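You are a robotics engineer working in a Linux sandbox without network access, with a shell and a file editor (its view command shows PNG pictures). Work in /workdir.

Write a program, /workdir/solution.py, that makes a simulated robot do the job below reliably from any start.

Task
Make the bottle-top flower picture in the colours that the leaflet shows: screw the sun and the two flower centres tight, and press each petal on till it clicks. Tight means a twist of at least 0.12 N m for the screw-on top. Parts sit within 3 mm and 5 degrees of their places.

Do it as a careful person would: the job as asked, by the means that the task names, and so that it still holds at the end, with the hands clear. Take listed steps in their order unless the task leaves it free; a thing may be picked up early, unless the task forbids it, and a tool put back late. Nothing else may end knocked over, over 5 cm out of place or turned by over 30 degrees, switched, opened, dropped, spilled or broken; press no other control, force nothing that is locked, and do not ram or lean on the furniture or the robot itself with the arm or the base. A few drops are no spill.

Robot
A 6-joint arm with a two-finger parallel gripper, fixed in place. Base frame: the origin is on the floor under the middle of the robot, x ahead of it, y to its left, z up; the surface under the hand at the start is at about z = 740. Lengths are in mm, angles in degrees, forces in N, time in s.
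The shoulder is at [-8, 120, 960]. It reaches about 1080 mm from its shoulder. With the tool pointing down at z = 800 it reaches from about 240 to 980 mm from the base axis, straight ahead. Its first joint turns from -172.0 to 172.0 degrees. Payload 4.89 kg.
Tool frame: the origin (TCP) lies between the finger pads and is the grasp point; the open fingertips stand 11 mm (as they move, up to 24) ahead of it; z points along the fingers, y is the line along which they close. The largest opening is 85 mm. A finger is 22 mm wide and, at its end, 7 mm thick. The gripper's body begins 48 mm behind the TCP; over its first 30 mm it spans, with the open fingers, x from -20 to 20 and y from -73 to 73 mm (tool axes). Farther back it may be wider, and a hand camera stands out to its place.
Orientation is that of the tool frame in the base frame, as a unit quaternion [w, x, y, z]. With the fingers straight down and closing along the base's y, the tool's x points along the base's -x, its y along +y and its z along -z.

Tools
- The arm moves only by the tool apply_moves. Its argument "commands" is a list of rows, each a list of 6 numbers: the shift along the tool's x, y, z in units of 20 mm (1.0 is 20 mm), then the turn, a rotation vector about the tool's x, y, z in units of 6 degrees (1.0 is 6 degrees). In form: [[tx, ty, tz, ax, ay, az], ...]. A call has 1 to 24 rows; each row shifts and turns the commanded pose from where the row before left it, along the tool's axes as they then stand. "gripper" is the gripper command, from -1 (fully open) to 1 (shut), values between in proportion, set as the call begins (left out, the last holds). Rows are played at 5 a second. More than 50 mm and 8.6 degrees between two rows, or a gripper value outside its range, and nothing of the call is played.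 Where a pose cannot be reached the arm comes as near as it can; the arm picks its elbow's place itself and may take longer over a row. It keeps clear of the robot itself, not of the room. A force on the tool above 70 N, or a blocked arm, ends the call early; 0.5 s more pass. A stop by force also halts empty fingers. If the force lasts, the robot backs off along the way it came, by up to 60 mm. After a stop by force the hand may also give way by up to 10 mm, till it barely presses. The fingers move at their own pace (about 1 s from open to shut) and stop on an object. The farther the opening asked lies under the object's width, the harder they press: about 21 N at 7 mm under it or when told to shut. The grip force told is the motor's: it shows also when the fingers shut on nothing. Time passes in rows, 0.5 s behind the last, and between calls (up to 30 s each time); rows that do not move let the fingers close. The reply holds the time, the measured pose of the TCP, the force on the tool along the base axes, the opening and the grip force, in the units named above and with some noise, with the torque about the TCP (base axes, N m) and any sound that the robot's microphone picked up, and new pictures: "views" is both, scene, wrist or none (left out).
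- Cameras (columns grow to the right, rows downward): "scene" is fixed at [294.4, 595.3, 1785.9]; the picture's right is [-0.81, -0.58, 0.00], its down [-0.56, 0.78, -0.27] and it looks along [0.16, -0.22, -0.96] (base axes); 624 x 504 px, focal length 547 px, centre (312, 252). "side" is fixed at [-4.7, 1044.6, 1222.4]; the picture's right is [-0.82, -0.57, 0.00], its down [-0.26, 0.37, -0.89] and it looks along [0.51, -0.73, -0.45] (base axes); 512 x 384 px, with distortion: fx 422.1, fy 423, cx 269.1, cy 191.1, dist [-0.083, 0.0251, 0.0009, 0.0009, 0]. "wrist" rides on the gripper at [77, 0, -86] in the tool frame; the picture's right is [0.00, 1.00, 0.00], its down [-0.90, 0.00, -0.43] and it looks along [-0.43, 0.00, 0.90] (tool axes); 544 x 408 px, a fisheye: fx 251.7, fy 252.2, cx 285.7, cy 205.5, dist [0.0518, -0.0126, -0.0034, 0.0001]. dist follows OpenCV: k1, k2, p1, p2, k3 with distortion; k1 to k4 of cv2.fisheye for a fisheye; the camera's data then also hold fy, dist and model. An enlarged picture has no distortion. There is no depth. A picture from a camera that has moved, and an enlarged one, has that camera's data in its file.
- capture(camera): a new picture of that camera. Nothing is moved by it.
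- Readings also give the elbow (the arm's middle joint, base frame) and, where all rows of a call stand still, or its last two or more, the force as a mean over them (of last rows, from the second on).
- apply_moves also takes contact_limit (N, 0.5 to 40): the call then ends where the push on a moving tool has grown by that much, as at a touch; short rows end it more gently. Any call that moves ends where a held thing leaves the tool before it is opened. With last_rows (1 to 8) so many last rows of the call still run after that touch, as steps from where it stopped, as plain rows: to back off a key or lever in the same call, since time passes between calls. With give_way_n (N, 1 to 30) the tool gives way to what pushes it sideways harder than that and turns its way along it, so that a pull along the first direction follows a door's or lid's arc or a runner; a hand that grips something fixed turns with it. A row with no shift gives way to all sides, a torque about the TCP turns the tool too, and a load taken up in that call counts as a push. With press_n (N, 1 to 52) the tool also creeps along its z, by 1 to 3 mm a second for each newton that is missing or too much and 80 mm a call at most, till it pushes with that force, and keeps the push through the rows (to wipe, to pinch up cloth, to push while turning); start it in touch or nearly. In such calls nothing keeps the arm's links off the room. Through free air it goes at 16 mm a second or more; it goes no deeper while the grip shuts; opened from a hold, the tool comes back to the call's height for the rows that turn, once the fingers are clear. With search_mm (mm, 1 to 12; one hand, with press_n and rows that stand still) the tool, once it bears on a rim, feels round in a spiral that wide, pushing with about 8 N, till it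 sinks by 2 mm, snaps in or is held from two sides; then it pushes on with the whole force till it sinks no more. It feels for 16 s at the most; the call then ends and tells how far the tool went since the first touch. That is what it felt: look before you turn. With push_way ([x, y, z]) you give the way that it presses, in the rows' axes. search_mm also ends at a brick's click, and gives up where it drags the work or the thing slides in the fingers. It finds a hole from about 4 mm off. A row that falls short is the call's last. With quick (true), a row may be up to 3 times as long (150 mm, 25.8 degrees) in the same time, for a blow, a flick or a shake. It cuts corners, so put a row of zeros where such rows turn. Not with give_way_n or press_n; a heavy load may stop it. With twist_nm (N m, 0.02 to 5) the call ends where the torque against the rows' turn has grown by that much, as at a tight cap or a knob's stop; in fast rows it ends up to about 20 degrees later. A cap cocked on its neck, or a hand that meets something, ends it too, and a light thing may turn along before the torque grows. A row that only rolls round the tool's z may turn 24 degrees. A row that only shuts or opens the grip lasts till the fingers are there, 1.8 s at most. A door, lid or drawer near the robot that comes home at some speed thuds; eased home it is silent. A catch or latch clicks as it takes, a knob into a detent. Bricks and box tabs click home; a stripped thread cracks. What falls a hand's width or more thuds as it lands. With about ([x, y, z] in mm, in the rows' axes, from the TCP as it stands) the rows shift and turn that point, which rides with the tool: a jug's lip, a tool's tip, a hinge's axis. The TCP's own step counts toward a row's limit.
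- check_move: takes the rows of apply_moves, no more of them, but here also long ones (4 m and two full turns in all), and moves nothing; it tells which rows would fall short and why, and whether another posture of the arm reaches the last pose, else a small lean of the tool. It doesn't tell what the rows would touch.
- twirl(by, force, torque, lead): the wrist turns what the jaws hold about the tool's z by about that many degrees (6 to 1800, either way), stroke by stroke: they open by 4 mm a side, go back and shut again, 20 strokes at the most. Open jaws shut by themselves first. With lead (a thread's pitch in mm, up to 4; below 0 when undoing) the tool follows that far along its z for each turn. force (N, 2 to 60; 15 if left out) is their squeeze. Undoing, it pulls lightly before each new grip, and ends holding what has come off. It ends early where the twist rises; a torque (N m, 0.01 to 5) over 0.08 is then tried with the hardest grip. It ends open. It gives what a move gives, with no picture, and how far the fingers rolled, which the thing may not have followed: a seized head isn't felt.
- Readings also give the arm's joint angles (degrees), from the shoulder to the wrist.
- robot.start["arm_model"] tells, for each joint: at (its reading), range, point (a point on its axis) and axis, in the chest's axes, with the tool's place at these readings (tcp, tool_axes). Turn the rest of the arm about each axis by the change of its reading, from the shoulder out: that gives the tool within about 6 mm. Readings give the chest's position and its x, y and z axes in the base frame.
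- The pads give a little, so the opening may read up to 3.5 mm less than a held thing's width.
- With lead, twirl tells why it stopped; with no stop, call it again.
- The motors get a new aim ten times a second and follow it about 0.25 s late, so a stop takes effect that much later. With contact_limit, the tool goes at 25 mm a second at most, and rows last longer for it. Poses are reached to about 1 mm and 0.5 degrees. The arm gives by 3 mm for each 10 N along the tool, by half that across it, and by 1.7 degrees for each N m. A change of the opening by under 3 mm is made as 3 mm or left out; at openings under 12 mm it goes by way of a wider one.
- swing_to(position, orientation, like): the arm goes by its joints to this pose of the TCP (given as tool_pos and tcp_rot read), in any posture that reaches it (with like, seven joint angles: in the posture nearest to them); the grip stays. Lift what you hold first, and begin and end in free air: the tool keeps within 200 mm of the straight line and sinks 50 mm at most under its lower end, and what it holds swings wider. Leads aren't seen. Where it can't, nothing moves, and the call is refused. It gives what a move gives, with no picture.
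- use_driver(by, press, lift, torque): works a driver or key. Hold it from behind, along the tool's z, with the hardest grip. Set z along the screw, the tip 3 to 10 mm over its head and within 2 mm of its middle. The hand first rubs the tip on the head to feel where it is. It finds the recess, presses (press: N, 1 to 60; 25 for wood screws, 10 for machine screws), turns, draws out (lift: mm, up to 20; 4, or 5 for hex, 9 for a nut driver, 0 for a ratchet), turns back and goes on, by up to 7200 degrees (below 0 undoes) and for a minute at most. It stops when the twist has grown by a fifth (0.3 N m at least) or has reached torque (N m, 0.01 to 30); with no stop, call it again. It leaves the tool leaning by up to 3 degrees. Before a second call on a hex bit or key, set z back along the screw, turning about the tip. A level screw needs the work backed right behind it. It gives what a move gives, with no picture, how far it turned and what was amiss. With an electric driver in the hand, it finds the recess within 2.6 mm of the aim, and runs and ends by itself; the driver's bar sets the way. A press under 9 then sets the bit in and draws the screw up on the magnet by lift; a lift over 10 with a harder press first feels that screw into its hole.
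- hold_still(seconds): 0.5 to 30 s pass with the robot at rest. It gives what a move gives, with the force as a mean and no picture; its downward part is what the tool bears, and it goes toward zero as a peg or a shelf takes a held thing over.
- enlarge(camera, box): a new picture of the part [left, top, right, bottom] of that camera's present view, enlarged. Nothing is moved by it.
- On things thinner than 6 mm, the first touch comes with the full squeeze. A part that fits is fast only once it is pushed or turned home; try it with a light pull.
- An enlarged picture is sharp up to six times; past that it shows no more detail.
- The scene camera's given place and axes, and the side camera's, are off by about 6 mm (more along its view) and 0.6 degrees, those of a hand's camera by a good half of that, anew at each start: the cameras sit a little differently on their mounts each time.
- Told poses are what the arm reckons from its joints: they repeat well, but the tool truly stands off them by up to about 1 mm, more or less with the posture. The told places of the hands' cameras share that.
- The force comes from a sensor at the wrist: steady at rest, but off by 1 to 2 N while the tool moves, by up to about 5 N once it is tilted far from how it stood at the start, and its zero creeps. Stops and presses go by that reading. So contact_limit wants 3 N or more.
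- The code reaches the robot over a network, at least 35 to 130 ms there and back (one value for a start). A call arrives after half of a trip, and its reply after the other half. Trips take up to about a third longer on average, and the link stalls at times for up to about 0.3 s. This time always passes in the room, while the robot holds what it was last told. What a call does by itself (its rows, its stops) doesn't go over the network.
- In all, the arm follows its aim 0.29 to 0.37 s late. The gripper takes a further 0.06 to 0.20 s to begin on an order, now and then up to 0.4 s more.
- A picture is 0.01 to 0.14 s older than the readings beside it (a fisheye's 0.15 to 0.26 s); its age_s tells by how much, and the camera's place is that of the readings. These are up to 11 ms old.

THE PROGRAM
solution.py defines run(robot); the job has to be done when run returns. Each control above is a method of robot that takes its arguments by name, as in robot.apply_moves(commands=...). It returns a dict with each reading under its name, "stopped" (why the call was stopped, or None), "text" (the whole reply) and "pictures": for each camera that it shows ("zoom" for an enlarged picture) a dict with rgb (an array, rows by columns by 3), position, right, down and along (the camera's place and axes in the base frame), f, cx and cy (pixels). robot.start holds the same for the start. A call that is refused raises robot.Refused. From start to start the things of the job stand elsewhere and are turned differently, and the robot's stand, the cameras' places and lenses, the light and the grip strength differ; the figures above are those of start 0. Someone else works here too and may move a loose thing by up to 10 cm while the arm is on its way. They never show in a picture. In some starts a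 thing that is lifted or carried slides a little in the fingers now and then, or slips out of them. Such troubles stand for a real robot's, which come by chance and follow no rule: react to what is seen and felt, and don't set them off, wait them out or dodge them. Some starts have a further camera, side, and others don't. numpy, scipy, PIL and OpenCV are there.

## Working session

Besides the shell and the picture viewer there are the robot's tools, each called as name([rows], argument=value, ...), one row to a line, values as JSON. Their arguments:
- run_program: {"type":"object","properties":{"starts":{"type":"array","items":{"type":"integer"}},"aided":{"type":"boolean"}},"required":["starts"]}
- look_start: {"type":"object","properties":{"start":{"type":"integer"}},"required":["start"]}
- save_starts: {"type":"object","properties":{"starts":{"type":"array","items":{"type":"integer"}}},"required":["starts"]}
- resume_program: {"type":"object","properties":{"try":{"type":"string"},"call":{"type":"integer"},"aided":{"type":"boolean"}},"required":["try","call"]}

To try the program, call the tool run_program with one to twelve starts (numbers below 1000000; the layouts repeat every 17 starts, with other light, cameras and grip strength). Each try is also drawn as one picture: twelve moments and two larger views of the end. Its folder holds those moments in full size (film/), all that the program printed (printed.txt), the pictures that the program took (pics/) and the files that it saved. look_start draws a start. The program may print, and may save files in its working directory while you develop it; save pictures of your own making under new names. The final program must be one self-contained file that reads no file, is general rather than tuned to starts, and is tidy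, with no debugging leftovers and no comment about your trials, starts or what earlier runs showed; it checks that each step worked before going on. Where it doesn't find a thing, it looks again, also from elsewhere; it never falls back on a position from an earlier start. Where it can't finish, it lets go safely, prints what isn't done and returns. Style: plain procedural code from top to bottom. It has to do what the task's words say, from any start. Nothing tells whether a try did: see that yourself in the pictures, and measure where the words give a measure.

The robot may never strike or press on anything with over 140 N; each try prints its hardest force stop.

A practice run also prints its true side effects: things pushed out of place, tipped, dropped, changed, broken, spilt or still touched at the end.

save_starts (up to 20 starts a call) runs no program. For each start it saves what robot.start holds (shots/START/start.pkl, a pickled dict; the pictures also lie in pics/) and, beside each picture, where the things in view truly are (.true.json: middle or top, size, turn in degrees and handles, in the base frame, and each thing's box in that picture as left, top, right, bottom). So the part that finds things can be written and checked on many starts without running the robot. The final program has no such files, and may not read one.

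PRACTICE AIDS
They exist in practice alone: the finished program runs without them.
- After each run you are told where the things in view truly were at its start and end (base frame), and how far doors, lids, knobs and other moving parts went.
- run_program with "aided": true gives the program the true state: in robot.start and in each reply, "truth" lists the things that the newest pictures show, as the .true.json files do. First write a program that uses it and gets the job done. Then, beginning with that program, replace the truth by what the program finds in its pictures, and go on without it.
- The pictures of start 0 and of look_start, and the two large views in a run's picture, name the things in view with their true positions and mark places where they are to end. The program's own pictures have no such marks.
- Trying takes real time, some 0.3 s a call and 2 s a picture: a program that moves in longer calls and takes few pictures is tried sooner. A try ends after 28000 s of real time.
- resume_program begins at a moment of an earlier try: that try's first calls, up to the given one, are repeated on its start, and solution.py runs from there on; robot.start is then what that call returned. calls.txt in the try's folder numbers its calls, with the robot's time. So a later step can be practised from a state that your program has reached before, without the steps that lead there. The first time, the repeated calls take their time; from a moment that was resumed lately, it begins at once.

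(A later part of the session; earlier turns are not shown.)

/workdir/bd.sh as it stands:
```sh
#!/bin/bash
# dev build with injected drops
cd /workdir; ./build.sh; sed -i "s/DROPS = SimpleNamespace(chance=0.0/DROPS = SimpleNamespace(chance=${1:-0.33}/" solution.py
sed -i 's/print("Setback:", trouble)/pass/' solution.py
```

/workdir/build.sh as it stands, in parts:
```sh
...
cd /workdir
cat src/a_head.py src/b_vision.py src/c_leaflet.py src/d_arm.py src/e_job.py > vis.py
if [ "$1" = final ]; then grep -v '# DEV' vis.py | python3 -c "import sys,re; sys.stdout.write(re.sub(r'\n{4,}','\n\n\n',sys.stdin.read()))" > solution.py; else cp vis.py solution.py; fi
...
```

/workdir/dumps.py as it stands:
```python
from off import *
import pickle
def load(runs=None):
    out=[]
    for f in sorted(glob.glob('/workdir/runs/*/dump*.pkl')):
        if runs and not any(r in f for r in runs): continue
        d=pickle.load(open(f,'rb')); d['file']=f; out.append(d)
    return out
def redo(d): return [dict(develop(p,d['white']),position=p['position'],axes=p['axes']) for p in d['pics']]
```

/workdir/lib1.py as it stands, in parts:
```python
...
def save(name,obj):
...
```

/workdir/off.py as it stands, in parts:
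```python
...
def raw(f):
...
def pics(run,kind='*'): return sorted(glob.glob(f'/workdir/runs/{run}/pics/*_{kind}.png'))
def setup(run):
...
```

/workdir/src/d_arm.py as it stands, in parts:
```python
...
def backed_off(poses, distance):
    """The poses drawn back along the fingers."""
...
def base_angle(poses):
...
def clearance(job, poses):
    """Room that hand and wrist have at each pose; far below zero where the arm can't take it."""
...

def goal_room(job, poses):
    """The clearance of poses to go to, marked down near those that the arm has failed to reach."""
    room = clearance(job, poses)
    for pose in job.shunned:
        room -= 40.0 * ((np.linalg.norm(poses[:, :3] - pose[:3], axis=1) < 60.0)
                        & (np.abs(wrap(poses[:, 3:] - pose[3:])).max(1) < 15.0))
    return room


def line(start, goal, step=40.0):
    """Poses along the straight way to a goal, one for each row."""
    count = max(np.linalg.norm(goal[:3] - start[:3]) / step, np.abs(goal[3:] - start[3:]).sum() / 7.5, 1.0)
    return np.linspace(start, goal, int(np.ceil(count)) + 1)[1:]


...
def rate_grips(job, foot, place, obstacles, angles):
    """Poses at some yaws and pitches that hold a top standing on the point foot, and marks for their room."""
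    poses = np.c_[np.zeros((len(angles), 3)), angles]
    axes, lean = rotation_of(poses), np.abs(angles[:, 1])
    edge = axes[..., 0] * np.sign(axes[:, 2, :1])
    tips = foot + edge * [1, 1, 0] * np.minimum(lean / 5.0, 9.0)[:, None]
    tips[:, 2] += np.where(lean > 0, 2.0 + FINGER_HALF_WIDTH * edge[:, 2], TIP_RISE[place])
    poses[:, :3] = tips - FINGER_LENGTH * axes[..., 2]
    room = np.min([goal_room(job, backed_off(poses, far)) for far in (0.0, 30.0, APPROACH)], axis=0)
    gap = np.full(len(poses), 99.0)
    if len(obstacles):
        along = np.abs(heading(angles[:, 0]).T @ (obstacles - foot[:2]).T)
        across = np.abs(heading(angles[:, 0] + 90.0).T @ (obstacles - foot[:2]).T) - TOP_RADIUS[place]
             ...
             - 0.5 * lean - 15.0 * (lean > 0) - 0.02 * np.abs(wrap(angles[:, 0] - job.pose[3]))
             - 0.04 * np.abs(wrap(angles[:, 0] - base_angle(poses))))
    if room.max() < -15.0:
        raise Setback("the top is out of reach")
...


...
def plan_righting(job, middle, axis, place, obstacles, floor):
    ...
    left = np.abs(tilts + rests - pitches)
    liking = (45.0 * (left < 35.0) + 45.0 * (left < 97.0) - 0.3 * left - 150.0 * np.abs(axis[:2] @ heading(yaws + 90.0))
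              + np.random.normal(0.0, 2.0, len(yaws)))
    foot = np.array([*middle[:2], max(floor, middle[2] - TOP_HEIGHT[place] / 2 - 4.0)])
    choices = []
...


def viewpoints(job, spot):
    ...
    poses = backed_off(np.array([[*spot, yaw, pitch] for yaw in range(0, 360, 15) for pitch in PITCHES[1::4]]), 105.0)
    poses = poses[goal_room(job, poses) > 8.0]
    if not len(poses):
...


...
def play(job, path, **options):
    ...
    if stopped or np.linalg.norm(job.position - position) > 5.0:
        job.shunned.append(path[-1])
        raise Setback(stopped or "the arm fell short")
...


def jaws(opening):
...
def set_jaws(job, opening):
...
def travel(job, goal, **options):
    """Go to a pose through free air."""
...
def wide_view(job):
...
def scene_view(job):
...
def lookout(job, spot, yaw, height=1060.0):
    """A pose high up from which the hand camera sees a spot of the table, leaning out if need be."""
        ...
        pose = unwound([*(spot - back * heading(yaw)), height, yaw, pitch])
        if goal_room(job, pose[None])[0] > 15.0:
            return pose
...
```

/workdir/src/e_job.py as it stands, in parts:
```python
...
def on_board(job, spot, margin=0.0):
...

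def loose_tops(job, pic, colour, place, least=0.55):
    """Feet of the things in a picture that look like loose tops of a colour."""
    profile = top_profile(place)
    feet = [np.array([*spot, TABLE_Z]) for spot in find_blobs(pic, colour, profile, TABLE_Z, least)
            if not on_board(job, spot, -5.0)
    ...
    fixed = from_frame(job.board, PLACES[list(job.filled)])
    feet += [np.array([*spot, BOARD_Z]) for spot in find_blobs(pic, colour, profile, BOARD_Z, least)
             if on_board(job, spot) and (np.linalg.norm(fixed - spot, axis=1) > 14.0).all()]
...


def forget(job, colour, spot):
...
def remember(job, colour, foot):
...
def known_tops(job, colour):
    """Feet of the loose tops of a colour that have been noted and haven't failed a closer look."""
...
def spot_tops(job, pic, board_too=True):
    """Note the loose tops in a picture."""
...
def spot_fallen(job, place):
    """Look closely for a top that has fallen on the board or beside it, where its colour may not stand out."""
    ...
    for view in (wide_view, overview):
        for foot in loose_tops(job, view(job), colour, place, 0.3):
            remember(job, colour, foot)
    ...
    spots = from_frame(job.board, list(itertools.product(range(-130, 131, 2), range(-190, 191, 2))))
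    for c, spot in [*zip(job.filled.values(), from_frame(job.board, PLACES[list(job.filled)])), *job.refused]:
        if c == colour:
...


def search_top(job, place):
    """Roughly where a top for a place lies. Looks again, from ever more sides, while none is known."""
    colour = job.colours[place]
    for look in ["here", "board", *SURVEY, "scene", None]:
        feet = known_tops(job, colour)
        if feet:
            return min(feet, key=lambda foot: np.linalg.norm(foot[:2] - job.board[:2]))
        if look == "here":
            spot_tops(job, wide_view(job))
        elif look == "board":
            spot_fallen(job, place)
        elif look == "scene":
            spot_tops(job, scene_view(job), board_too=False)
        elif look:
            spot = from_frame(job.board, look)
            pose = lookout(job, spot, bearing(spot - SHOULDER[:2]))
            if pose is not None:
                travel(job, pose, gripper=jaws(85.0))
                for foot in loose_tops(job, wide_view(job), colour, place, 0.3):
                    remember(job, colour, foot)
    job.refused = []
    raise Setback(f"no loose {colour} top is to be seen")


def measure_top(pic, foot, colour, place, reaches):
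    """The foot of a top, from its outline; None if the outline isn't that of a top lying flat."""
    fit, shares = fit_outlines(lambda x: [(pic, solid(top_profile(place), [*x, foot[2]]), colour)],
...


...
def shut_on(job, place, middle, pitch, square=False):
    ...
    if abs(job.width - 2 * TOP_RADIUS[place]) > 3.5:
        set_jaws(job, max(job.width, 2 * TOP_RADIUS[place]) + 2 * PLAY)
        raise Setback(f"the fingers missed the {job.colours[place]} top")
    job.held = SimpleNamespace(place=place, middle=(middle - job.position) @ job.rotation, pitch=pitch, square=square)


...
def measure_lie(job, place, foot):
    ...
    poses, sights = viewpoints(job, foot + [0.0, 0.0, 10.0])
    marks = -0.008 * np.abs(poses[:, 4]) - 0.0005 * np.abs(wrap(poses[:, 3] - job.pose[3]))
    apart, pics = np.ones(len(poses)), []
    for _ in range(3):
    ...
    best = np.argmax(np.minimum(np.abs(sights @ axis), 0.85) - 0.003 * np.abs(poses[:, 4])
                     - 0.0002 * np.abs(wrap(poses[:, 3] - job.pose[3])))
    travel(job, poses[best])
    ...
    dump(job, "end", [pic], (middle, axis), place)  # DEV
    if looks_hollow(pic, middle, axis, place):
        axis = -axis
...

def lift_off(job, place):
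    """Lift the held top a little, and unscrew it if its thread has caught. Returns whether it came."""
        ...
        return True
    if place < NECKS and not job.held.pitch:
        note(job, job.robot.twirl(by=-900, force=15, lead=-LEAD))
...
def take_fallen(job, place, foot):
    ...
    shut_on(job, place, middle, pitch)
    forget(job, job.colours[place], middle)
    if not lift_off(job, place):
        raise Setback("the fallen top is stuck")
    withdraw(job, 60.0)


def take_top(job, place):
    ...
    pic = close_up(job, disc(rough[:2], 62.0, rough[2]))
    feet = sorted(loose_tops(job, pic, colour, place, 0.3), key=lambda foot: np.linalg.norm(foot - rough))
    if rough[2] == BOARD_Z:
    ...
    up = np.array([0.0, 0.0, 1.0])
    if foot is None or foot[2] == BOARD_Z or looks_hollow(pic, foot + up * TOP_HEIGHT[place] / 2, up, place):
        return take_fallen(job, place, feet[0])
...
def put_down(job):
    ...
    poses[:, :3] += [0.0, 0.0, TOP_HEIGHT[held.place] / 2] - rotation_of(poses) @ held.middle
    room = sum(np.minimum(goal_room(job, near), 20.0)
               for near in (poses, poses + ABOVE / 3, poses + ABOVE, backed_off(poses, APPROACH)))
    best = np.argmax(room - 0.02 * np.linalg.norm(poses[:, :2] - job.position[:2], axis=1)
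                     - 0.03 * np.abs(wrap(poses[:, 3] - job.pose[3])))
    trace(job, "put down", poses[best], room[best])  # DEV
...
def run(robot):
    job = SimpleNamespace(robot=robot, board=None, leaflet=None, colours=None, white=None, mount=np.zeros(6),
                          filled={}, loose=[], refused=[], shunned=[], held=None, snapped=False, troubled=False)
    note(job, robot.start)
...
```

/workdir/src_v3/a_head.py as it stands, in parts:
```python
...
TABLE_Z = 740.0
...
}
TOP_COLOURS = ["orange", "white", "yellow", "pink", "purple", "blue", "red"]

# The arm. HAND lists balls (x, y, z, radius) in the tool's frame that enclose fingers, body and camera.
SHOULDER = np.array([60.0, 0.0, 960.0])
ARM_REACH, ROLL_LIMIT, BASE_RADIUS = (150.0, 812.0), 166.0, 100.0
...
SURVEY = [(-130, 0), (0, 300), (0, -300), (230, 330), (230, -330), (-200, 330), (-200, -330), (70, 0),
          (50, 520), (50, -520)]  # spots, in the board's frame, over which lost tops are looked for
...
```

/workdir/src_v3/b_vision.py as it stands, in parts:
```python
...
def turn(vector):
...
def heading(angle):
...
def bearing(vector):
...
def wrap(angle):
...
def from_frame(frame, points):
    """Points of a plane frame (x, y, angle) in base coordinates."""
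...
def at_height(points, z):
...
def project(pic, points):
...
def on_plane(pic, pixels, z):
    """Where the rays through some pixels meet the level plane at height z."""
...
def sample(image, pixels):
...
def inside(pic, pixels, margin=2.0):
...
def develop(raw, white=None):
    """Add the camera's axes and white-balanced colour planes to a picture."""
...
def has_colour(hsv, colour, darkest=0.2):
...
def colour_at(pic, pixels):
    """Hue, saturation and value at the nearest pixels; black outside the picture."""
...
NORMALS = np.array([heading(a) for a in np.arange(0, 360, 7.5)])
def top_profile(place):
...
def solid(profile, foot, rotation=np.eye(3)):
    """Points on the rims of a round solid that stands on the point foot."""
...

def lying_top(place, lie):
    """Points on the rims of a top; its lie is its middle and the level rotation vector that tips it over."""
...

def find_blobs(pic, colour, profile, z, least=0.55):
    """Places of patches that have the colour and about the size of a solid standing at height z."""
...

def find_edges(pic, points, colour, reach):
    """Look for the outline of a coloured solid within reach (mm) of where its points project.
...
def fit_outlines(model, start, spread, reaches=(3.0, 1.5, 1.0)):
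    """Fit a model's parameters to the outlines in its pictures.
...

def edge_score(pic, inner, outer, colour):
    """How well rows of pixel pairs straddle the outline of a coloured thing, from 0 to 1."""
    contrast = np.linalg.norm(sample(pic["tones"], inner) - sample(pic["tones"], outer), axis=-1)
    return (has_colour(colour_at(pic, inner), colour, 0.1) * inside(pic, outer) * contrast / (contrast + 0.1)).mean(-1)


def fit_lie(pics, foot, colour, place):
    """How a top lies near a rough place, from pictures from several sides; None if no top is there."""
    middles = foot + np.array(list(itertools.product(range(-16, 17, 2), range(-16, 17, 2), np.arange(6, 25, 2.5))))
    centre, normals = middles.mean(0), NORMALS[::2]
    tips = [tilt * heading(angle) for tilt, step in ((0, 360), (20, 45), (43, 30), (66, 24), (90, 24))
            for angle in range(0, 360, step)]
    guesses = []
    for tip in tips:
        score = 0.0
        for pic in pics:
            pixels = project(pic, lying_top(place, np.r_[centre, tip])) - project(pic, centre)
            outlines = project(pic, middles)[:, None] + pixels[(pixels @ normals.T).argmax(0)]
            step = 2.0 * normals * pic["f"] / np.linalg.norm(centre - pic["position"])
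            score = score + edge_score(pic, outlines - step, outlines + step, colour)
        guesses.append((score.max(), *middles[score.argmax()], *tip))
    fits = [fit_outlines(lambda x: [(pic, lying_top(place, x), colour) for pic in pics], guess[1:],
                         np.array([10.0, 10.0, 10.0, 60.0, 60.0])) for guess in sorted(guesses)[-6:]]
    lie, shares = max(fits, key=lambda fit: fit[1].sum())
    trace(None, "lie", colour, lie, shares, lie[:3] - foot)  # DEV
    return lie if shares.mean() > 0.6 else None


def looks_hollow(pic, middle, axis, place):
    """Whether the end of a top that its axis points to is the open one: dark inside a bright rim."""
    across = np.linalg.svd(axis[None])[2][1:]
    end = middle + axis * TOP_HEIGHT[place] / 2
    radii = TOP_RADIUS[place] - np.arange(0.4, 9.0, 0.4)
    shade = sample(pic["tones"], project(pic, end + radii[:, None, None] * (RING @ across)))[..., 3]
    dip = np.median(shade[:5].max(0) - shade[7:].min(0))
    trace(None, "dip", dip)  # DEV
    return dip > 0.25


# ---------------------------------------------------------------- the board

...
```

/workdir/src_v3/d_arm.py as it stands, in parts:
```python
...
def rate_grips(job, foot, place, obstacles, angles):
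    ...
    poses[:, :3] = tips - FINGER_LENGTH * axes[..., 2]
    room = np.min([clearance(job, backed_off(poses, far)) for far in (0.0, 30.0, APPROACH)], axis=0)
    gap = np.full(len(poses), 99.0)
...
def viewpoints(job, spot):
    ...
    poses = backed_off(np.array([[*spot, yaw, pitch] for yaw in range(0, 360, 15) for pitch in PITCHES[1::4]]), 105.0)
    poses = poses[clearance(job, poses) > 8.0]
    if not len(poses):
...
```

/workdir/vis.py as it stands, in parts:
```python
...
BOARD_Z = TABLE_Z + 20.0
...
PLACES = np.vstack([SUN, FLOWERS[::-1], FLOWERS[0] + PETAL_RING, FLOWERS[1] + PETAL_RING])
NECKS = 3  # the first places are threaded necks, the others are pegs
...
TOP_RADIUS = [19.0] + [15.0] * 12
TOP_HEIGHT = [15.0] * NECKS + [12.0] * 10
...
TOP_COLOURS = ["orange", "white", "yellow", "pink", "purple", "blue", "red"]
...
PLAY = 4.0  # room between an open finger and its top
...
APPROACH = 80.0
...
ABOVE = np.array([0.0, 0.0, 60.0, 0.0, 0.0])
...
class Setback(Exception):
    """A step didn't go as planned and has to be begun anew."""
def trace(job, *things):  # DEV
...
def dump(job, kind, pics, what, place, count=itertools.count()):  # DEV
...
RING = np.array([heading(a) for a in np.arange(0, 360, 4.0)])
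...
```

View /workdir/my/ud.png

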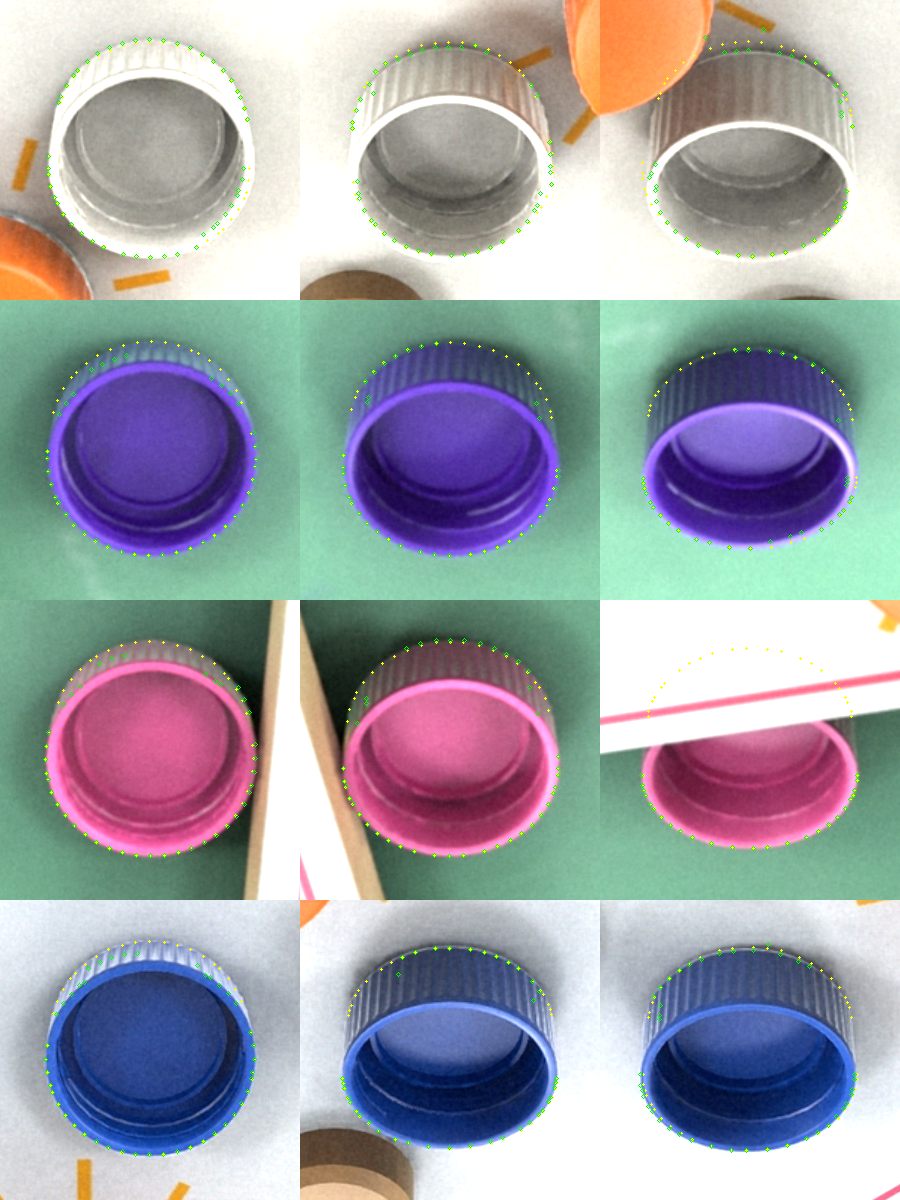

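```bash
cd /workdir && python3 - <<'E'
f='src/b_vision.py'; s=open(f).read()
a=s.index('def lying_top('); b=s.index('def find_blobs(')
s=s[:a]+'''def lying_top(place, lie, whole=True):
    """Points on the rims of a top, or on its upper rim alone.

    Its lie is its middle and the level rotation vector that tips it over.
    """
    rotation = turn([*lie[3:], 0.0])
    profile = top_profile(place) if whole else [(TOP_RADIUS[place] - 0.1, TOP_HEIGHT[place])]
    return solid(profile, lie[:3] - rotation[:, 2] * TOP_HEIGHT[place] / 2, rotation)


def outline_scores(pic, points, shifts, colour):
    """How well a solid's outline follows that of a coloured thing, from 0 to 1, for each shift of the solid."""
    centre, normals = shifts.mean(0), NORMALS[::2]
    pixels = project(pic, points + centre) - project(pic, centre)
    outlines = project(pic, shifts)[:, None] + pixels[(pixels @ normals.T).argmax(0)]
    step = 2.0 * normals * pic["f"] / np.linalg.norm(centre - pic["position"])
    inner, outer = outlines - step, outlines + step
    contrast = np.linalg.norm(sample(pic["tones"], inner) - sample(pic["tones"], outer), axis=-1)
    return (has_colour(colour_at(pic, inner), colour, 0.1) * inside(pic, outer) * contrast / (contrast + 0.1)).mean(-1)


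'''+s[b:]
a=s.index('def fit_lie('); b=s.index('def looks_hollow(')
s=s[:a]+'''def fit_lie(pics, foot, colour, place):
    """How a top lies near a rough place, from pictures from several sides; None if no top is there.

    The wall of an upturned top mirrors the floor, so its open rim alone is tried as well as the whole outline.
    """
    middles = foot + np.array(list(itertools.product(range(-16, 17, 2), range(-16, 17, 2), np.arange(6, 25, 2.0))))
    fits = []
    for whole, tilts in ((True, (0, 20, 43, 66, 90)), (False, (0, 20, 43))):
        guesses = []
        for tip in [tilt * heading(angle) for tilt in tilts for angle in range(0, 360, 30 if tilt else 360)]:
            lie = np.r_[0.0, 0.0, 0.0, tip]
            free = middles[middles[:, 2] + lying_top(place, lie)[:, 2].min() > foot[2] - 2.0]
            score = sum(outline_scores(pic, lying_top(place, lie, whole), free, colour) for pic in pics)
            guesses.append((score.max(), *free[score.argmax()], *tip))
        fits += [fit_outlines(lambda x: [(pic, lying_top(place, x, whole), colour) for pic in pics], guess[1:],
                              np.array([10.0, 10.0, 10.0, 60.0, 60.0])) for guess in sorted(guesses)[-4:]]
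    lie, shares = max(fits, key=lambda fit: fit[1].mean() - (lying_top(place, fit[0])[:, 2].min() < foot[2] - 3.5))
    trace(None, "lie", colour, lie, shares, lie[:3] - foot, [f[1].mean().round(2) for f in fits])  # DEV
    return lie if shares.mean() > 0.6 else None


'''+s[b:]
open(f,'w').write(s)
E
./build.sh; cat > ev_lie.py <<'E'
from dumps import *
import off, sys, time
from multiprocessing import Pool
D=[d for d in load() if d['kind']=='lie']
def one(k):
    d=D[k]; P=redo(d); t=time.time(); log=[]
    off.trace=lambda *a: log.append(a)
    lie=off.fit_lie(P,np.array(d['what']),d['colour'],d['place'])
    return lie,log[-1],time.time()-t
if __name__=='__main__':
    with Pool(2) as p: R=p.map(one,range(len(D)))
    pickle.dump({d['file']:r[0] for d,r in zip(D,R)},open('my/lies.pkl','wb'))
    bad=0; sh=[]
    for k,(lie,log,t) in enumerate(R):
        d=D[k]; T=d['truth']; far=np.linalg.norm(np.array(T['centre'][:2])-d['what'][:2])
        if lie is not None:
            tilt=np.linalg.norm(lie[3:5]); a=abs(min(tilt,abs(180-tilt))-min(T['tilt'],180-T['tilt'])); e=np.linalg.norm(lie[:3]-T['centre'])
        if lie is None or e>3 or a>9:
            bad+=1; print(k,d['file'][14:],d['colour'],T['centre'],T['tilt'],'far %.0f'%far,None if lie is None else 'err %.1f ang %.0f'%(e,a),log[3],np.array(log[-1]))
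        else: sh.append((round(log[4].mean(),2),k))
    print(bad,'of',len(D),'time',np.mean([r[2] for r in R]),'lowest good',[(float(a),b) for a,b in sorted(sh)[:8]])
E
OMP_NUM_THREADS=1 timeout 570 python3 ev_lie.py
```

```text
0 021_start11/dump000.pkl white [766.0, -328.0, 770.0] 0 far 136 None [ 770.5  -185.05  785.63    6.3   -45.57] [0.13 0.18 0.17 0.12 0.24 0.12 0.15 0.17]
1 021_start11/dump001.pkl white [766.0, -328.0, 770.0] 0 far 33 None [ 788.42 -357.38  772.64  -37.9   -26.02] [0.44 0.34 0.33 0.33 0.33 0.38 0.37 0.5 ]
4 021_start11/dump006.pkl purple [761.0, -105.0, 766.0] 0 far 9 err 12.8 ang 3 [ 762.19 -107.92  778.42   -2.3    -2.31] [0.99 0.99 0.73 0.8  0.87 0.85 0.9  0.91]
16 021_start5/dump000.pkl white [712.0, 171.0, 770.0] 0 far 33 None [703.09 139.01 773.06 -18.79 -29.96] [0.22 0.24 0.13 0.19 0.24 0.26 0.28 0.31]
111 024_start8/dump024.pkl pink [632.0, 534.0, 766.0] 0 far 19 err 13.6 ang 1 [634.52 539.36 778.23   1.    -0.15] [0.78 0.96 0.76 0.88 0.89 0.83 0.89 0.87]
112 024_start8/dump026.pkl pink [634.0, 534.0, 766.0] 0 far 18 err 13.4 ang 1 [634.71 539.14 778.33   1.23  -0.04] [0.94 0.97 0.94 0.68 0.83 0.83 0.81 0.81]
6 of 115 time 2.4171475286069124 lowest good [(0.82, 10), (0.82, 39), (0.83, 8), (0.83, 27), (0.83, 29), (0.84, 76), (0.85, 28), (0.85, 108)]
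```

```bash
cd /workdir && cat > ev_hollow.py <<'E'
from dumps import *
import off
off.trace=lambda *a: None
A=load(); lies=pickle.load(open('my/lies.pkl','rb'))
def feats(pic,middle,axis,place,colour):
    across = np.linalg.svd(axis[None])[2][1:]
    end = middle + axis * TOP_HEIGHT[place] / 2
    radii = TOP_RADIUS[place] - np.arange(0.4, 9.0, 0.4)
    px=project(pic, end + radii[:, None, None] * (RING @ across))
    shade = sample(pic["tones"], px)[..., 3]
    own=has_colour(colour_at(pic,px),colour,0.1)
    f0=np.median(shade[:5].max(0) - shade[7:].min(0))
    f1=np.median(np.where(own,shade,-9)[:5].max(0) - shade[7:].min(0))
    f2=np.median(shade[1:5].max(0) - shade[5:].min(0))
    f3=np.median(np.abs(np.diff(shade[3:],axis=0)).sum(0))
    sm=shade[3:]; f4=np.median(np.abs(sm[2:]-2*sm[1:-1]+sm[:-2]).sum(0))
    m=np.where(own,shade,-9); f5=np.median((np.maximum.accumulate(m,0)-shade)[4:].max(0))
    f6=np.median((m[:-4]-shade[4:])[:6].max(0))
    return f0,f1,f2,f3,f5,f6
rows=[]
for i,d in enumerate(A):
    if d['kind']!='lie' or lies.get(d['file']) is None: continue
    lie=lies[d['file']]; T=d['truth']['tilt']
    if 60<T<120: continue
    axis=turn([*lie[3:],0.])[:,2]; axis*=np.sign(axis[2])
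    P=redo(d)
    if i+1<len(A) and A[i+1]['kind']=='end': P+=redo(A[i+1])
    for j,p in enumerate(P):
        s=p['position']-lie[:3]; c=s@axis/np.linalg.norm(s)
        if c>0.75: rows.append((T>90,TOP_COLOURS.index(d['colour']),lie[2]>758,c,*feats(p,lie[:3],axis,d['place'],d['colour']),i,j))
R=np.array(rows,float); np.save('my/hollow.npy',R)
for f in range(6):
    print('feature',f)
    for c,name in enumerate(TOP_COLOURS):
        a=R[(R[:,1]==c)&(R[:,0]==0),4+f]; b=R[(R[:,1]==c)&(R[:,0]==1),4+f]
        print('   %-7s closed n=%d %s   open n=%d %s'%(name,len(a),np.percentile(a,[50,90,100]) if len(a) else '',len(b),np.percentile(b,[0,10,50]) if len(b) else ''))
E
python3 ev_hollow.py
```

```text
feature 0
   orange  closed n=6 [0.14 0.16 0.17]   open n=3 [0.6  0.61 0.69]
   white   closed n=3 [0.03 0.04 0.04]   open n=5 [0.7  0.71 0.83]
   yellow  closed n=12 [0.15 0.19 0.2 ]   open n=0 
   pink    closed n=20 [0.1  0.17 0.19]   open n=42 [0.52 0.54 0.59]
   purple  closed n=21 [0.2  0.3  0.33]   open n=27 [0.58 0.63 0.68]
   blue    closed n=13 [0.3  0.32 0.34]   open n=26 [0.65 0.67 0.71]
   red     closed n=29 [0.34 0.4  0.42]   open n=35 [0.59 0.59 0.68]
feature 1
   orange  closed n=6 [0.06 0.1  0.11]   open n=3 [0.59 0.61 0.69]
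   white   closed n=3 [0.03 0.04 0.04]   open n=5 [0.7  0.71 0.83]
   yellow  closed n=12 [0.09 0.11 0.11]   open n=0 
   pink    closed n=20 [0.05 0.08 0.09]   open n=42 [0.52 0.54 0.59]
   purple  closed n=21 [0.09 0.12 0.13]   open n=27 [0.58 0.63 0.68]
   blue    closed n=13 [0.09 0.15 0.16]   open n=26 [0.65 0.67 0.71]
   red     closed n=29 [0.12 0.16 0.16]   open n=35 [0.59 0.59 0.68]
feature 2
   orange  closed n=6 [0.05 0.09 0.11]   open n=3 [0.43 0.48 0.66]
   white   closed n=3 [0.03 0.04 0.04]   open n=5 [0.7  0.71 0.86]
   yellow  closed n=12 [0.12 0.17 0.17]   open n=0 
   pink    closed n=20 [0.08 0.14 0.16]   open n=42 [0.54 0.57 0.62]
   purple  closed n=21 [0.12 0.23 0.25]   open n=27 [0.53 0.61 0.68]
   blue    closed n=13 [0.16 0.23 0.28]   open n=26 [0.63 0.66 0.71]
   red     closed n=29 [0.21 0.31 0.34]   open n=35 [0.56 0.58 0.65]
feature 3
   orange  closed n=6 [0.16 0.19 0.19]   open n=3 [0.55 0.6  0.82]
   white   closed n=3 [0.13 0.13 0.14]   open n=5 [0.69 0.71 0.76]
   yellow  closed n=12 [0.12 0.15 0.15]   open n=0 
   pink    closed n=20 [0.13 0.2  0.21]   open n=42 [0.63 0.67 0.91]
   purple  closed n=21 [0.21 0.28 0.31]   open n=27 [0.68 0.73 0.91]
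   blue    closed n=13 [0.19 0.25 0.27]   open n=26 [0.66 0.79 1.03]
   red     closed n=29 [0.25 0.31 0.38]   open n=35 [0.66 0.76 0.89]
feature 4
   orange  closed n=6 [0.08 0.1  0.11]   open n=3 [0.6  0.62 0.69]
   white   closed n=3 [0.04 0.04 0.05]   open n=5 [0.7  0.72 0.9 ]
   yellow  closed n=12 [0.09 0.11 0.11]   open n=0 
   pink    closed n=20 [0.05 0.08 0.09]   open n=42 [0.55 0.58 0.64]
   purple  closed n=21 [0.09 0.12 0.13]   open n=27 [0.61 0.64 0.69]
   blue    closed n=13 [0.09 0.15 0.16]   open n=26 [0.65 0.67 0.71]
   red     closed n=29 [0.12 0.16 0.17]   open n=35 [0.59 0.61 0.69]
feature 5
   orange  closed n=6 [0.02 0.06 0.07]   open n=3 [0.37 0.39 0.48]
   white   closed n=3 [0.02 0.02 0.02]   open n=5 [0.36 0.44 0.58]
   yellow  closed n=12 [0.06 0.07 0.07]   open n=0 
   pink    closed n=20 [0.02 0.03 0.03]   open n=42 [0.41 0.42 0.44]
   purple  closed n=21 [0.04 0.07 0.08]   open n=27 [0.36 0.39 0.48]
   blue    closed n=13 [0.05 0.07 0.08]   open n=26 [0.36 0.39 0.47]
   red     closed n=29 [0.06 0.12 0.12]   open n=35 [0.35 0.41 0.47]
```

```bash
cd /workdir && python3 - <<'E'
def sub(f,a,b):
    s=open(f).read(); assert s.count(a)==1,(f,a,s.count(a)); open(f,'w').write(s.replace(a,b))
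def between(f,a,b,new):
    s=open(f).read(); i=s.index(a); j=s.index(b,i); open(f,'w').write(s[:i]+new+s[j:])
V='src/b_vision.py'; D='src/d_arm.py'; J='src/e_job.py'
between(V,'def edge_score(','def fit_lie(','')
between(V,'def outline_scores(','def find_edges(','''def edge_score(pic, inner, outer, colour):
    """How well rows of pixel pairs straddle the outline of a coloured thing, from 0 to 1."""
    contrast = np.linalg.norm(sample(pic["tones"], inner) - sample(pic["tones"], outer), axis=-1)
    return (has_colour(colour_at(pic, inner), colour, 0.1) * inside(pic, outer) * contrast / (contrast + 0.1)).mean(-1)


def outline_scores(pic, points, shifts, colour):
    """The edge score of a solid's outline for each of some shifts that lie close together."""
    centre, normals = shifts.mean(0), NORMALS[::2]
    pixels = project(pic, points + centre) - project(pic, centre)
    outlines = project(pic, shifts)[:, None] + pixels[(pixels @ normals.T).argmax(0)]
    step = 2.0 * normals * pic["f"] / np.linalg.norm(centre - pic["position"])
    return edge_score(pic, outlines - step, outlines + step, colour)


def find_blobs(pic, colour, profile, z, least=0.55):
    """Places of patches that have the colour and about the size of a solid standing at height z.

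    Of a few such solids that touch, the one with the clearest outline is given.
    """
    mask = has_colour(pic["hsv"], colour, 0.55 if colour == "white" else 0.2).astype(np.uint8)
    mask = cv2.morphologyEx(mask, cv2.MORPH_OPEN, np.ones((3, 3), np.uint8))
    found, radius = [], profile[0][0]
    for contour in cv2.findContours(mask, cv2.RETR_LIST, cv2.CHAIN_APPROX_NONE)[0]:
        if len(contour) < 14 or cv2.contourArea(contour, oriented=True) > 0:
            continue
        flat = on_plane(pic, cv2.convexHull(contour)[:, 0], z + profile[-1][1] / 2)
        middle, reach = cv2.minEnclosingCircle(flat.astype(np.float32))
        if not 0.6 * radius < reach < 3.5 * radius:
            continue
        outline = project(pic, solid(profile, [*middle, z])).astype(np.float32)
        size = (cv2.contourArea(contour) + 0.5 * len(contour)) / cv2.contourArea(cv2.convexHull(outline))
        if least < size < 1.4 and reach < 2.2 * radius:
            found.append(np.array(middle))
        elif 1.4 <= size < 3.3 and reach > 1.7 * radius:
            spots = middle + np.array(list(itertools.product(np.arange(-reach, reach, 2.0), repeat=2)))
            score = outline_scores(pic, solid(profile, np.zeros(3)), at_height(spots, z), colour)
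            if score.max() > 0.5:
                found.append(spots[score.argmax()])
    return found


''')
between(V,'def looks_hollow(','# ---------------------------------------------------------------- the board','''def looks_hollow(pic, middle, axis, colour, place):
    """Whether the end of a top that its axis points to is the open one: dark inside a bright rim."""
    across = np.linalg.svd(axis[None])[2][1:]
    radii = TOP_RADIUS[place] - np.arange(0.4, 9.0, 0.4)
    pixels = project(pic, middle + axis * TOP_HEIGHT[place] / 2 + radii[:, None, None] * (RING @ across))
    shade = sample(pic["tones"], pixels)[..., 3]
    rim = np.where(has_colour(colour_at(pic, pixels), colour, 0.1), shade, shade.min())[:5].max(0)
    trace(None, "dip", np.median(rim - shade[7:].min(0)))  # DEV
    return np.median(rim - shade[7:].min(0)) > 0.27


''')
between(D,'def goal_room(','def line(','''def failures_near(job, poses):
    """How often a move or a grip has failed near each pose."""
    return sum((np.linalg.norm(poses[:, :3] - failed[:3], axis=1) < 90.0)
               & (np.abs(wrap(poses[:, 3:] - failed[3:])).max(1) < 15.0) for failed in job.failed)


''')
sub(D,'room = np.min([goal_room(job, backed_off','room = np.min([clearance(job, backed_off')
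sub(D,'''             - 0.04 * np.abs(wrap(angles[:, 0] - base_angle(poses))))''','''             - 0.04 * np.abs(wrap(angles[:, 0] - base_angle(poses))) - 40.0 * failures_near(job, poses))''')
sub(D,'poses = poses[goal_room(job, poses) > 8.0]','poses = poses[clearance(job, poses) > 8.0]')
sub(D,'if goal_room(job, pose[None])[0] > 15.0:','if (clearance(job, pose[None]) - 100.0 * failures_near(job, pose[None]))[0] > 15.0:')
sub(D,'job.shunned.append(path[-1])','job.failed.append(path[-1])')
sub(D,'''    liking = (45.0 * (left < 35.0) + 45.0 * (left < 97.0) - 0.3 * left - 150.0 * np.abs(axis[:2] @ heading(yaws + 90.0))
              + np.random.normal(0.0, 2.0, len(yaws)))
''','''    askew = np.abs(axis[:2] @ heading(yaws + 90.0))
    liking = 45.0 * (left < 35.0) + 45.0 * (left < 97.0) - 0.3 * left - 150.0 * askew
''')
sub(J,'shunned=[]','failed=[]')
sub(J,'''    room = sum(np.minimum(goal_room(job, near), 20.0)
               for near in (poses, poses + ABOVE / 3, poses + ABOVE, backed_off(poses, APPROACH)))
    best = np.argmax(room - 0.02 * np.linalg.norm(poses[:, :2] - job.position[:2], axis=1)
                     - 0.03 * np.abs(wrap(poses[:, 3] - job.pose[3])))''','''    room = sum(np.minimum(clearance(job, near), 20.0)
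               for near in (poses, poses + ABOVE / 3, poses + ABOVE, backed_off(poses, APPROACH)))
    best = np.argmax(room - 0.02 * np.linalg.norm(poses[:, :2] - job.position[:2], axis=1)
                     - 0.03 * np.abs(wrap(poses[:, 3] - job.pose[3])) - 40.0 * failures_near(job, poses))''')
sub(J,'''    marks = -0.008 * np.abs(poses[:, 4]) - 0.0005 * np.abs(wrap(poses[:, 3] - job.pose[3]))
''','''    marks = -0.008 * np.abs(poses[:, 4]) - 0.0005 * np.abs(wrap(poses[:, 3] - job.pose[3])) - failures_near(job, poses)
''')
sub(J,'''                     - 0.0002 * np.abs(wrap(poses[:, 3] - job.pose[3])))''','''                     - 0.0002 * np.abs(wrap(poses[:, 3] - job.pose[3])) - failures_near(job, poses))''')
sub(J,'if looks_hollow(pic, middle, axis, place):','if looks_hollow(pic, middle, axis, job.colours[place], place):')
sub(J,'looks_hollow(pic, foot + up * TOP_HEIGHT[place] / 2, up, place)','looks_hollow(pic, foot + up * TOP_HEIGHT[place] / 2, up, colour, place)')
sub(J,'''        set_jaws(job, max(job.width, 2 * TOP_RADIUS[place]) + 2 * PLAY)
''','''        set_jaws(job, max(job.width, 2 * TOP_RADIUS[place]) + 2 * PLAY)
        job.failed.append(job.pose)
''')
between(J,'    for c, spot in [*zip(job.filled.values()','def search_top(','''    for c, spot in job.refused:
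        if c == colour:
            spots = spots[np.linalg.norm(spots - spot[:2], axis=1) > 16.0]
    rims = [project(pic, at_height(spots[:, None] + (TOP_RADIUS[place] + side) * NORMALS[::2], BOARD_Z + 14.0))
            for side in (-3.0, 2.0)]
    score = edge_score(pic, *rims, colour)
    # A fitted top of the same colour is looked at last: the fallen one may lie on it.
    alike = from_frame(job.board, PLACES[[p for p, c in job.filled.items() if c == colour]])
    best = np.argmax(score - 0.35 * (np.linalg.norm(spots[:, None] - alike, axis=2) < 16.0).any(1))
    trace(job, "fallen", colour, spots[best], score[best])  # DEV
    if score[best] > 0.4:
        remember(job, colour, np.array([*spots[best], BOARD_Z]))


''')
sub(J,'if place < NECKS and not job.held.pitch:','if place < NECKS and max(abs(job.held.pitch), abs(job.pose[4])) < 5.0:')
sub(J,'''    forget(job, job.colours[place], middle)
    if not lift_off(job, place):
        raise Setback("the fallen top is stuck")
''','''    if not lift_off(job, place):
        job.failed.append(grip)
        raise Setback("the fallen top is stuck")
    forget(job, job.colours[place], middle)
''')
E
sed -i 's/shunned=\[\]/failed=[]/' ev_plan.py; ./build.sh
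cat > ev_blob.py <<'E'
# touching tops: new blobs over all wide pictures of some runs, against the old rule
from off import *
import off, pickle, sys
off.trace=lambda *a: None
for run in sys.argv[1:]:
    job=setup(run); extra={}
    F=pics(run,'wrist')[1:]
    for f in F[:40]:
        p=job.get(f)
        calls=[]; real=off.outline_scores
        def spy(pic,points,shifts,colour):
            s=real(pic,points,shifts,colour); calls.append((colour,shifts[s.argmax()],s.max())); return s
        off.outline_scores=spy
        for col in TOP_COLOURS:
            for place in (0,3):
                n=len(calls); feet=off.loose_tops(job,p,col,place)
                for c,spot,s in calls[n:]:
                    if spot[2]==740 and not on_board(job,spot[:2],20) and np.linalg.norm(p['position']-spot)<2.6*(p['position']-spot)[2]:
                        extra.setdefault((c,place,*(spot[:2]/25).round()*25),[]).append(round(float(s),2))
        off.outline_scores=real
    print(run,len(F)); 
    for k,v in extra.items():
        if max(v)>0.4: print('   ',k[0],k[1],np.array(k[2:]),v[:8])
E
python3 ev_blob.py 024_start6 024_start13 024_start8 020_start34
```

```text
024_start6 245
    yellow 0 [575. 850.] [0.43, 0.38]
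    yellow 3 [575. 850.] [0.46, 0.41]
    red 3 [525. 650.] [0.76, 0.73, 0.74, 0.75, 0.75, 0.77, 0.72, 0.78]
    yellow 3 [550. 850.] [0.39, 0.42, 0.39]
    blue 3 [625.  25.] [0.69, 0.66]
    blue 0 [450.  50.] [0.77]
    blue 3 [625.  50.] [0.68]
    purple 3 [500. 575.] [0.59]
    white 0 [725. 725.] [0.7, 0.7, 0.68, 0.67]
    purple 3 [500. 600.] [0.86, 0.86, 0.55, 0.54, 0.74, 0.77, 0.61, 0.86]
    blue 0 [775. 850.] [0.61, 0.65]
    white 3 [ 950. 1175.] [0.66, 0.65]
    purple 0 [1350.  200.] [0.59, 0.58]
    orange 0 [1250.   -0.] [0.61, 0.6]
    white 3 [1400.  350.] [0.71]
    white 3 [1400.   -0.] [0.74, 0.73]
    white 3 [ 650. -700.] [0.56, 0.58]
    yellow 3 [1050.  550.] [0.54, 0.53]
    pink 0 [1050.  325.] [0.69, 0.7]
    pink 3 [1050.  325.] [0.57]
    purple 0 [1050.  250.] [0.69, 0.7]
    purple 3 [1050.  250.] [0.59, 0.58]
    white 3 [1025. 1175.] [0.55, 0.56]
    orange 0 [1250.  325.] [0.66, 0.67]
    orange 3 [1275.  350.] [0.5, 0.5]
    white 0 [825. 900.] [0.51]
    white 3 [900. 900.] [0.57, 0.52]
    pink 0 [1250.  -50.] [0.54, 0.53]
    purple 0 [1250. -150.] [0.61, 0.61]
    purple 3 [1275. -150.] [0.49, 0.49]
    white 0 [ 975. 1150.] [0.53]
    white 3 [1025. 1150.] [0.56, 0.56]
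    white 3 [ 575. 1400.] [0.67, 0.64, 0.6]
    white 0 [700. 725.] [0.68]
    white 3 [725. 725.] [0.71]
    blue 3 [700. 800.] [0.41, 0.41]
    white 3 [175. 750.] [0.46]
    white 3 [1425.  350.] [0.7]
    pink 3 [1050.  350.] [0.59]
024_start13 41
    red 3 [ 725. -150.] [0.77, 0.74, 0.71, 0.74, 0.76, 0.75, 0.74, 0.75]
    yellow 0 [900. -50.] [0.42, 0.45, 0.44, 0.45, 0.45, 0.43, 0.45, 0.45]
    yellow 3 [875. -50.] [0.46, 0.42]
    white 0 [1225. -200.] [0.43]
    white 0 [1125. -200.] [0.44]
    white 0 [ 775. -625.] [0.51]
    white 3 [ 350. -625.] [0.66]
    white 0 [ 925. -225.] [0.73]
    white 3 [ 775. -450.] [0.72]
    white 0 [ 575. -675.] [0.58]
    white 3 [ 575. -725.] [0.55]
    white 0 [ 750. -500.] [0.67]
    purple 3 [ 500. -250.] [0.57]
    yellow 3 [900. -50.] [0.44]
    white 3 [ 150. -250.] [0.53]
    blue 3 [ 450. -275.] [0.64]
    white 0 [ 600. -625.] [0.72]
    yellow 0 [875.   0.] [0.75]
    yellow 3 [875. -25.] [0.7]
024_start8 128
    white 3 [800. 550.] [0.66]
    white 3 [ 975. 1050.] [0.41]
    red 3 [525. 800.] [0.73, 0.7, 0.72, 0.74, 0.73, 0.72, 0.73, 0.74]
    orange 0 [600. 100.] [0.56]
    white 0 [800. 150.] [0.43]
    white 0 [ 900. 1100.] [0.42, 0.41, 0.39, 0.41]
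    white 3 [825. 375.] [0.53]
    white 0 [825. 550.] [0.6, 0.61]
    white 0 [700. 875.] [0.69]
    white 3 [800. 525.] [0.61]
    white 0 [800. 550.] [0.7, 0.68]
    white 0 [700. 850.] [0.72]
    purple 3 [550. 600.] [0.63]
    yellow 3 [ 575. 1000.] [0.62]
    white 3 [750. 875.] [0.77]
    white 0 [750. 825.] [0.54]
    purple 0 [600. 600.] [0.69]
    purple 3 [500. 675.] [0.61]
    white 0 [ 850. 1100.] [0.41]
020_start34 6
    white 3 [ 425. -500.] [0.45]
    yellow 0 [575. 950.] [0.42, 0.39]
    yellow 3 [575. 950.] [0.44, 0.4]
    red 3 [525. 750.] [0.74, 0.7, 0.74]
    white 0 [900. 550.] [0.65]
    white 3 [900. 525.] [0.55]
    red 0 [825. 600.] [0.64]
```

```bash
cd /workdir && python3 - <<'E'
def sub(f,a,b):
    s=open(f).read(); assert s.count(a)==1,(f,a,s.count(a)); open(f,'w').write(s.replace(a,b))
def between(f,a,b,new):
    s=open(f).read(); i=s.index(a); j=s.index(b,i); open(f,'w').write(s[:i]+new+s[j:])
V='src/b_vision.py'; D='src/d_arm.py'; J='src/e_job.py'; H='src/a_head.py'
sub(H,'''TOP_COLOURS = ["orange", "white", "yellow", "pink", "purple", "blue", "red"]
''','''TOP_COLOURS = ["orange", "white", "yellow", "pink", "purple", "blue", "red"]
# Sizes that a patch may have, as shares of an upright top: also for a fallen one, and for tops that touch.
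PLAIN, FALLEN, CROWDED = (0.55, 1.4), (0.3, 1.4), (0.3, 3.3)
''')
sub(V,'def find_blobs(pic, colour, profile, z, least=0.55):','def find_blobs(pic, colour, profile, z, sizes=PLAIN):')
sub(V,'''        if least < size < 1.4 and reach < 2.2 * radius:''','''        if sizes[0] < size < PLAIN[1] and reach < 2.2 * radius:''')
sub(V,'''        elif 1.4 <= size < 3.3 and reach > 1.7 * radius:''','''        elif PLAIN[1] <= size < sizes[1] and reach > 1.7 * radius:''')
sub(J,'def loose_tops(job, pic, colour, place, least=0.55):','def loose_tops(job, pic, colour, place, sizes=PLAIN):')
sub(J,'profile, TABLE_Z, least)','profile, TABLE_Z, sizes)')
sub(J,'profile, BOARD_Z, least)','profile, BOARD_Z, sizes)')
sub(J,'loose_tops(job, view(job), colour, place, 0.3)','loose_tops(job, view(job), colour, place, FALLEN)')
sub(J,'loose_tops(job, pic, colour, place, 0.3)','loose_tops(job, pic, colour, place, CROWDED)')
between(J,'def search_top(','def measure_top(','''def search_top(job, place):
    """Roughly where a top for a place lies. Looks again, from ever more sides, while none is known."""
    colour = job.colours[place]
    for sizes, look in itertools.product((FALLEN, CROWDED), ["here", "board", *SURVEY, "scene"]):
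        if known_tops(job, colour):
            break
        if look == "here":
            spot_tops(job, wide_view(job))
        elif look == "board":
            spot_fallen(job, place)
        elif look == "scene":
            spot_tops(job, scene_view(job), board_too=False)
        else:
            spot = from_frame(job.board, look)
            pose = lookout(job, spot, bearing(spot - SHOULDER[:2]))
            if pose is not None:
                travel(job, pose, gripper=jaws(85.0))
                for foot in loose_tops(job, wide_view(job), colour, place, sizes):
                    remember(job, colour, foot)
    if not known_tops(job, colour):
        job.refused = []
        raise Setback(f"no loose {colour} top is to be seen")
    return min(known_tops(job, colour), key=lambda foot: np.linalg.norm(foot[:2] - job.board[:2]))


''')
E
./build.sh
cat > ev_close.py <<'E'
from off import *
import off
off.trace=lambda *a: None
job=setup('024_start6'); ims=[]; seen=set()
for f in pics('024_start6','zoom'):
    p=raw(f); c=on_plane(develop(p),np.array([[p['rgb'].shape[1]/2,p['rgb'].shape[0]/2]]),740.)[0] if abs(p['position'][2]-933)<3 else None
    if c is None or c[1]<540: continue
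    key=tuple((c/12).round())
    if key in seen: continue
    seen.add(key); p=job.get(f)
    for col in ('purple','red'):
        feet=off.loose_tops(job,p,col,3,CROWDED)
        if feet: print(f[-14:],c,col,[(ft,off.measure_top(p,ft,col,3,(5,2.5,1))) for ft in feet])
    ims.append(cv2.resize(p['rgb'],(220,220)))
ims=ims[-8:]; ims+=[ims[0]*0]*(8-len(ims))
cv2.imwrite('my/ud.png',np.vstack([np.hstack(ims[:4]),np.hstack(ims[4:])])[...,::-1])
E
python3 ev_close.py
```

```text
/1156_zoom.png [496.66 573.18] purple [(array([500.28, 594.32, 740.  ]), array([499.32, 594.24, 740.  ]))]
/1185_zoom.png [482.34 572.89] purple [(array([500.59, 593.48, 740.  ]), array([499.77, 593.51, 740.  ]))]
/1188_zoom.png [498.4  571.87] purple [(array([499.95, 593.61, 740.  ]), array([499.15, 593.31, 740.  ]))]
/1395_zoom.png [504.26 660.07] purple [(array([499.14, 593.11, 740.  ]), None)]
/1395_zoom.png [504.26 660.07] red [(array([527.12, 660.3 , 740.  ]), None)]
/1398_zoom.png [528.76 657.32] red [(array([531.2 , 660.57, 740.  ]), None)]
s/249_zoom.png [500.32 562.74] purple [(array([501.53, 588.88, 740.  ]), array([501.47, 588.76, 740.  ])), (array([511.87, 552.32, 740.  ]), None)]
s/268_zoom.png [502.93 544.7 ] purple [(array([497.73, 594.58, 740.  ]), array([499.24, 593.66, 740.  ]))]
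```

View /workdir/my/ud.png

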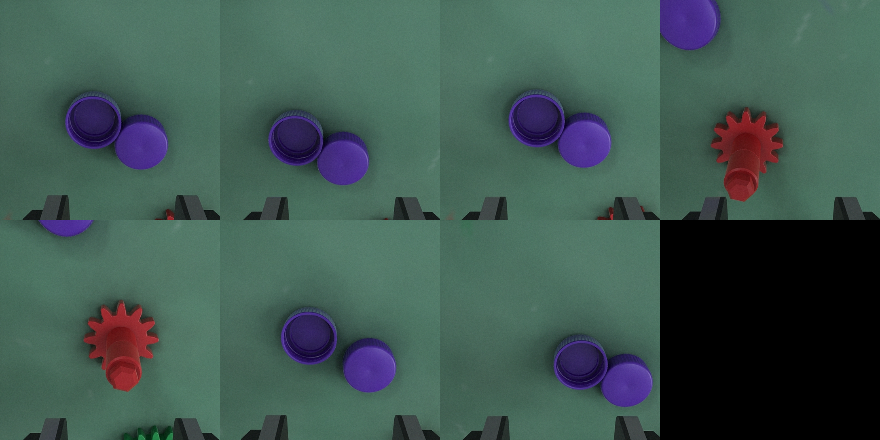

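```bash
cd /workdir && sed -i 's/^job=setup/real=off.outline_scores\ndef spy(*a):\n    s=real(*a); print("   score",a[3],round(float(s.max()),2)); return s\noff.outline_scores=spy\njob=setup/' ev_close.py && python3 ev_close.py | cut -c1-60
```

```text
   score purple 0.87
   score purple 0.53
/1156_zoom.png [496.66 573.18] purple [(array([500.28, 594.3
   score purple 0.87
   score purple 0.54
/1185_zoom.png [482.34 572.89] purple [(array([500.59, 593.4
   score purple 0.88
   score purple 0.54
/1188_zoom.png [498.4  571.87] purple [(array([499.95, 593.6
/1395_zoom.png [504.26 660.07] purple [(array([499.14, 593.1
   score red 0.68
/1395_zoom.png [504.26 660.07] red [(array([527.12, 660.3 , 
   score red 0.66
/1398_zoom.png [528.76 657.32] red [(array([531.2 , 660.57, 
s/249_zoom.png [500.32 562.74] purple [(array([501.53, 588.8
   score purple 0.87
   score purple 0.56
s/268_zoom.png [502.93 544.7 ] purple [(array([497.73, 594.5
```

```bash
cd /workdir && sed -i 's/if score.max() > 0.5:/if score.max() > 0.72:/; s/return lie if shares.mean() > 0.6 else None/return lie if shares.mean() > 0.65 else None/' src/b_vision.py && ./bd.sh 0.3 && cat > story.sh <<'E'
#!/bin/bash
# one line for each run: setbacks other than slips, counted
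for d in runs/$1_start*; do echo "$d drops $(grep -c DROP $d/trace.txt) slips $(grep -c 'SETBACK the top has slipped' $d/trace.txt) putdowns $(grep -c 'put down' $d/trace.txt) | $(grep SETBACK $d/trace.txt | grep -v 'left the tool\|has slipped' | sed -E 's/ *SETBACK //; s/ *\[.*//' | sort | uniq -c | tr -s ' ' | tr '\n' ';')"; done
E
chmod +x story.sh
```

```text
(no output)
```

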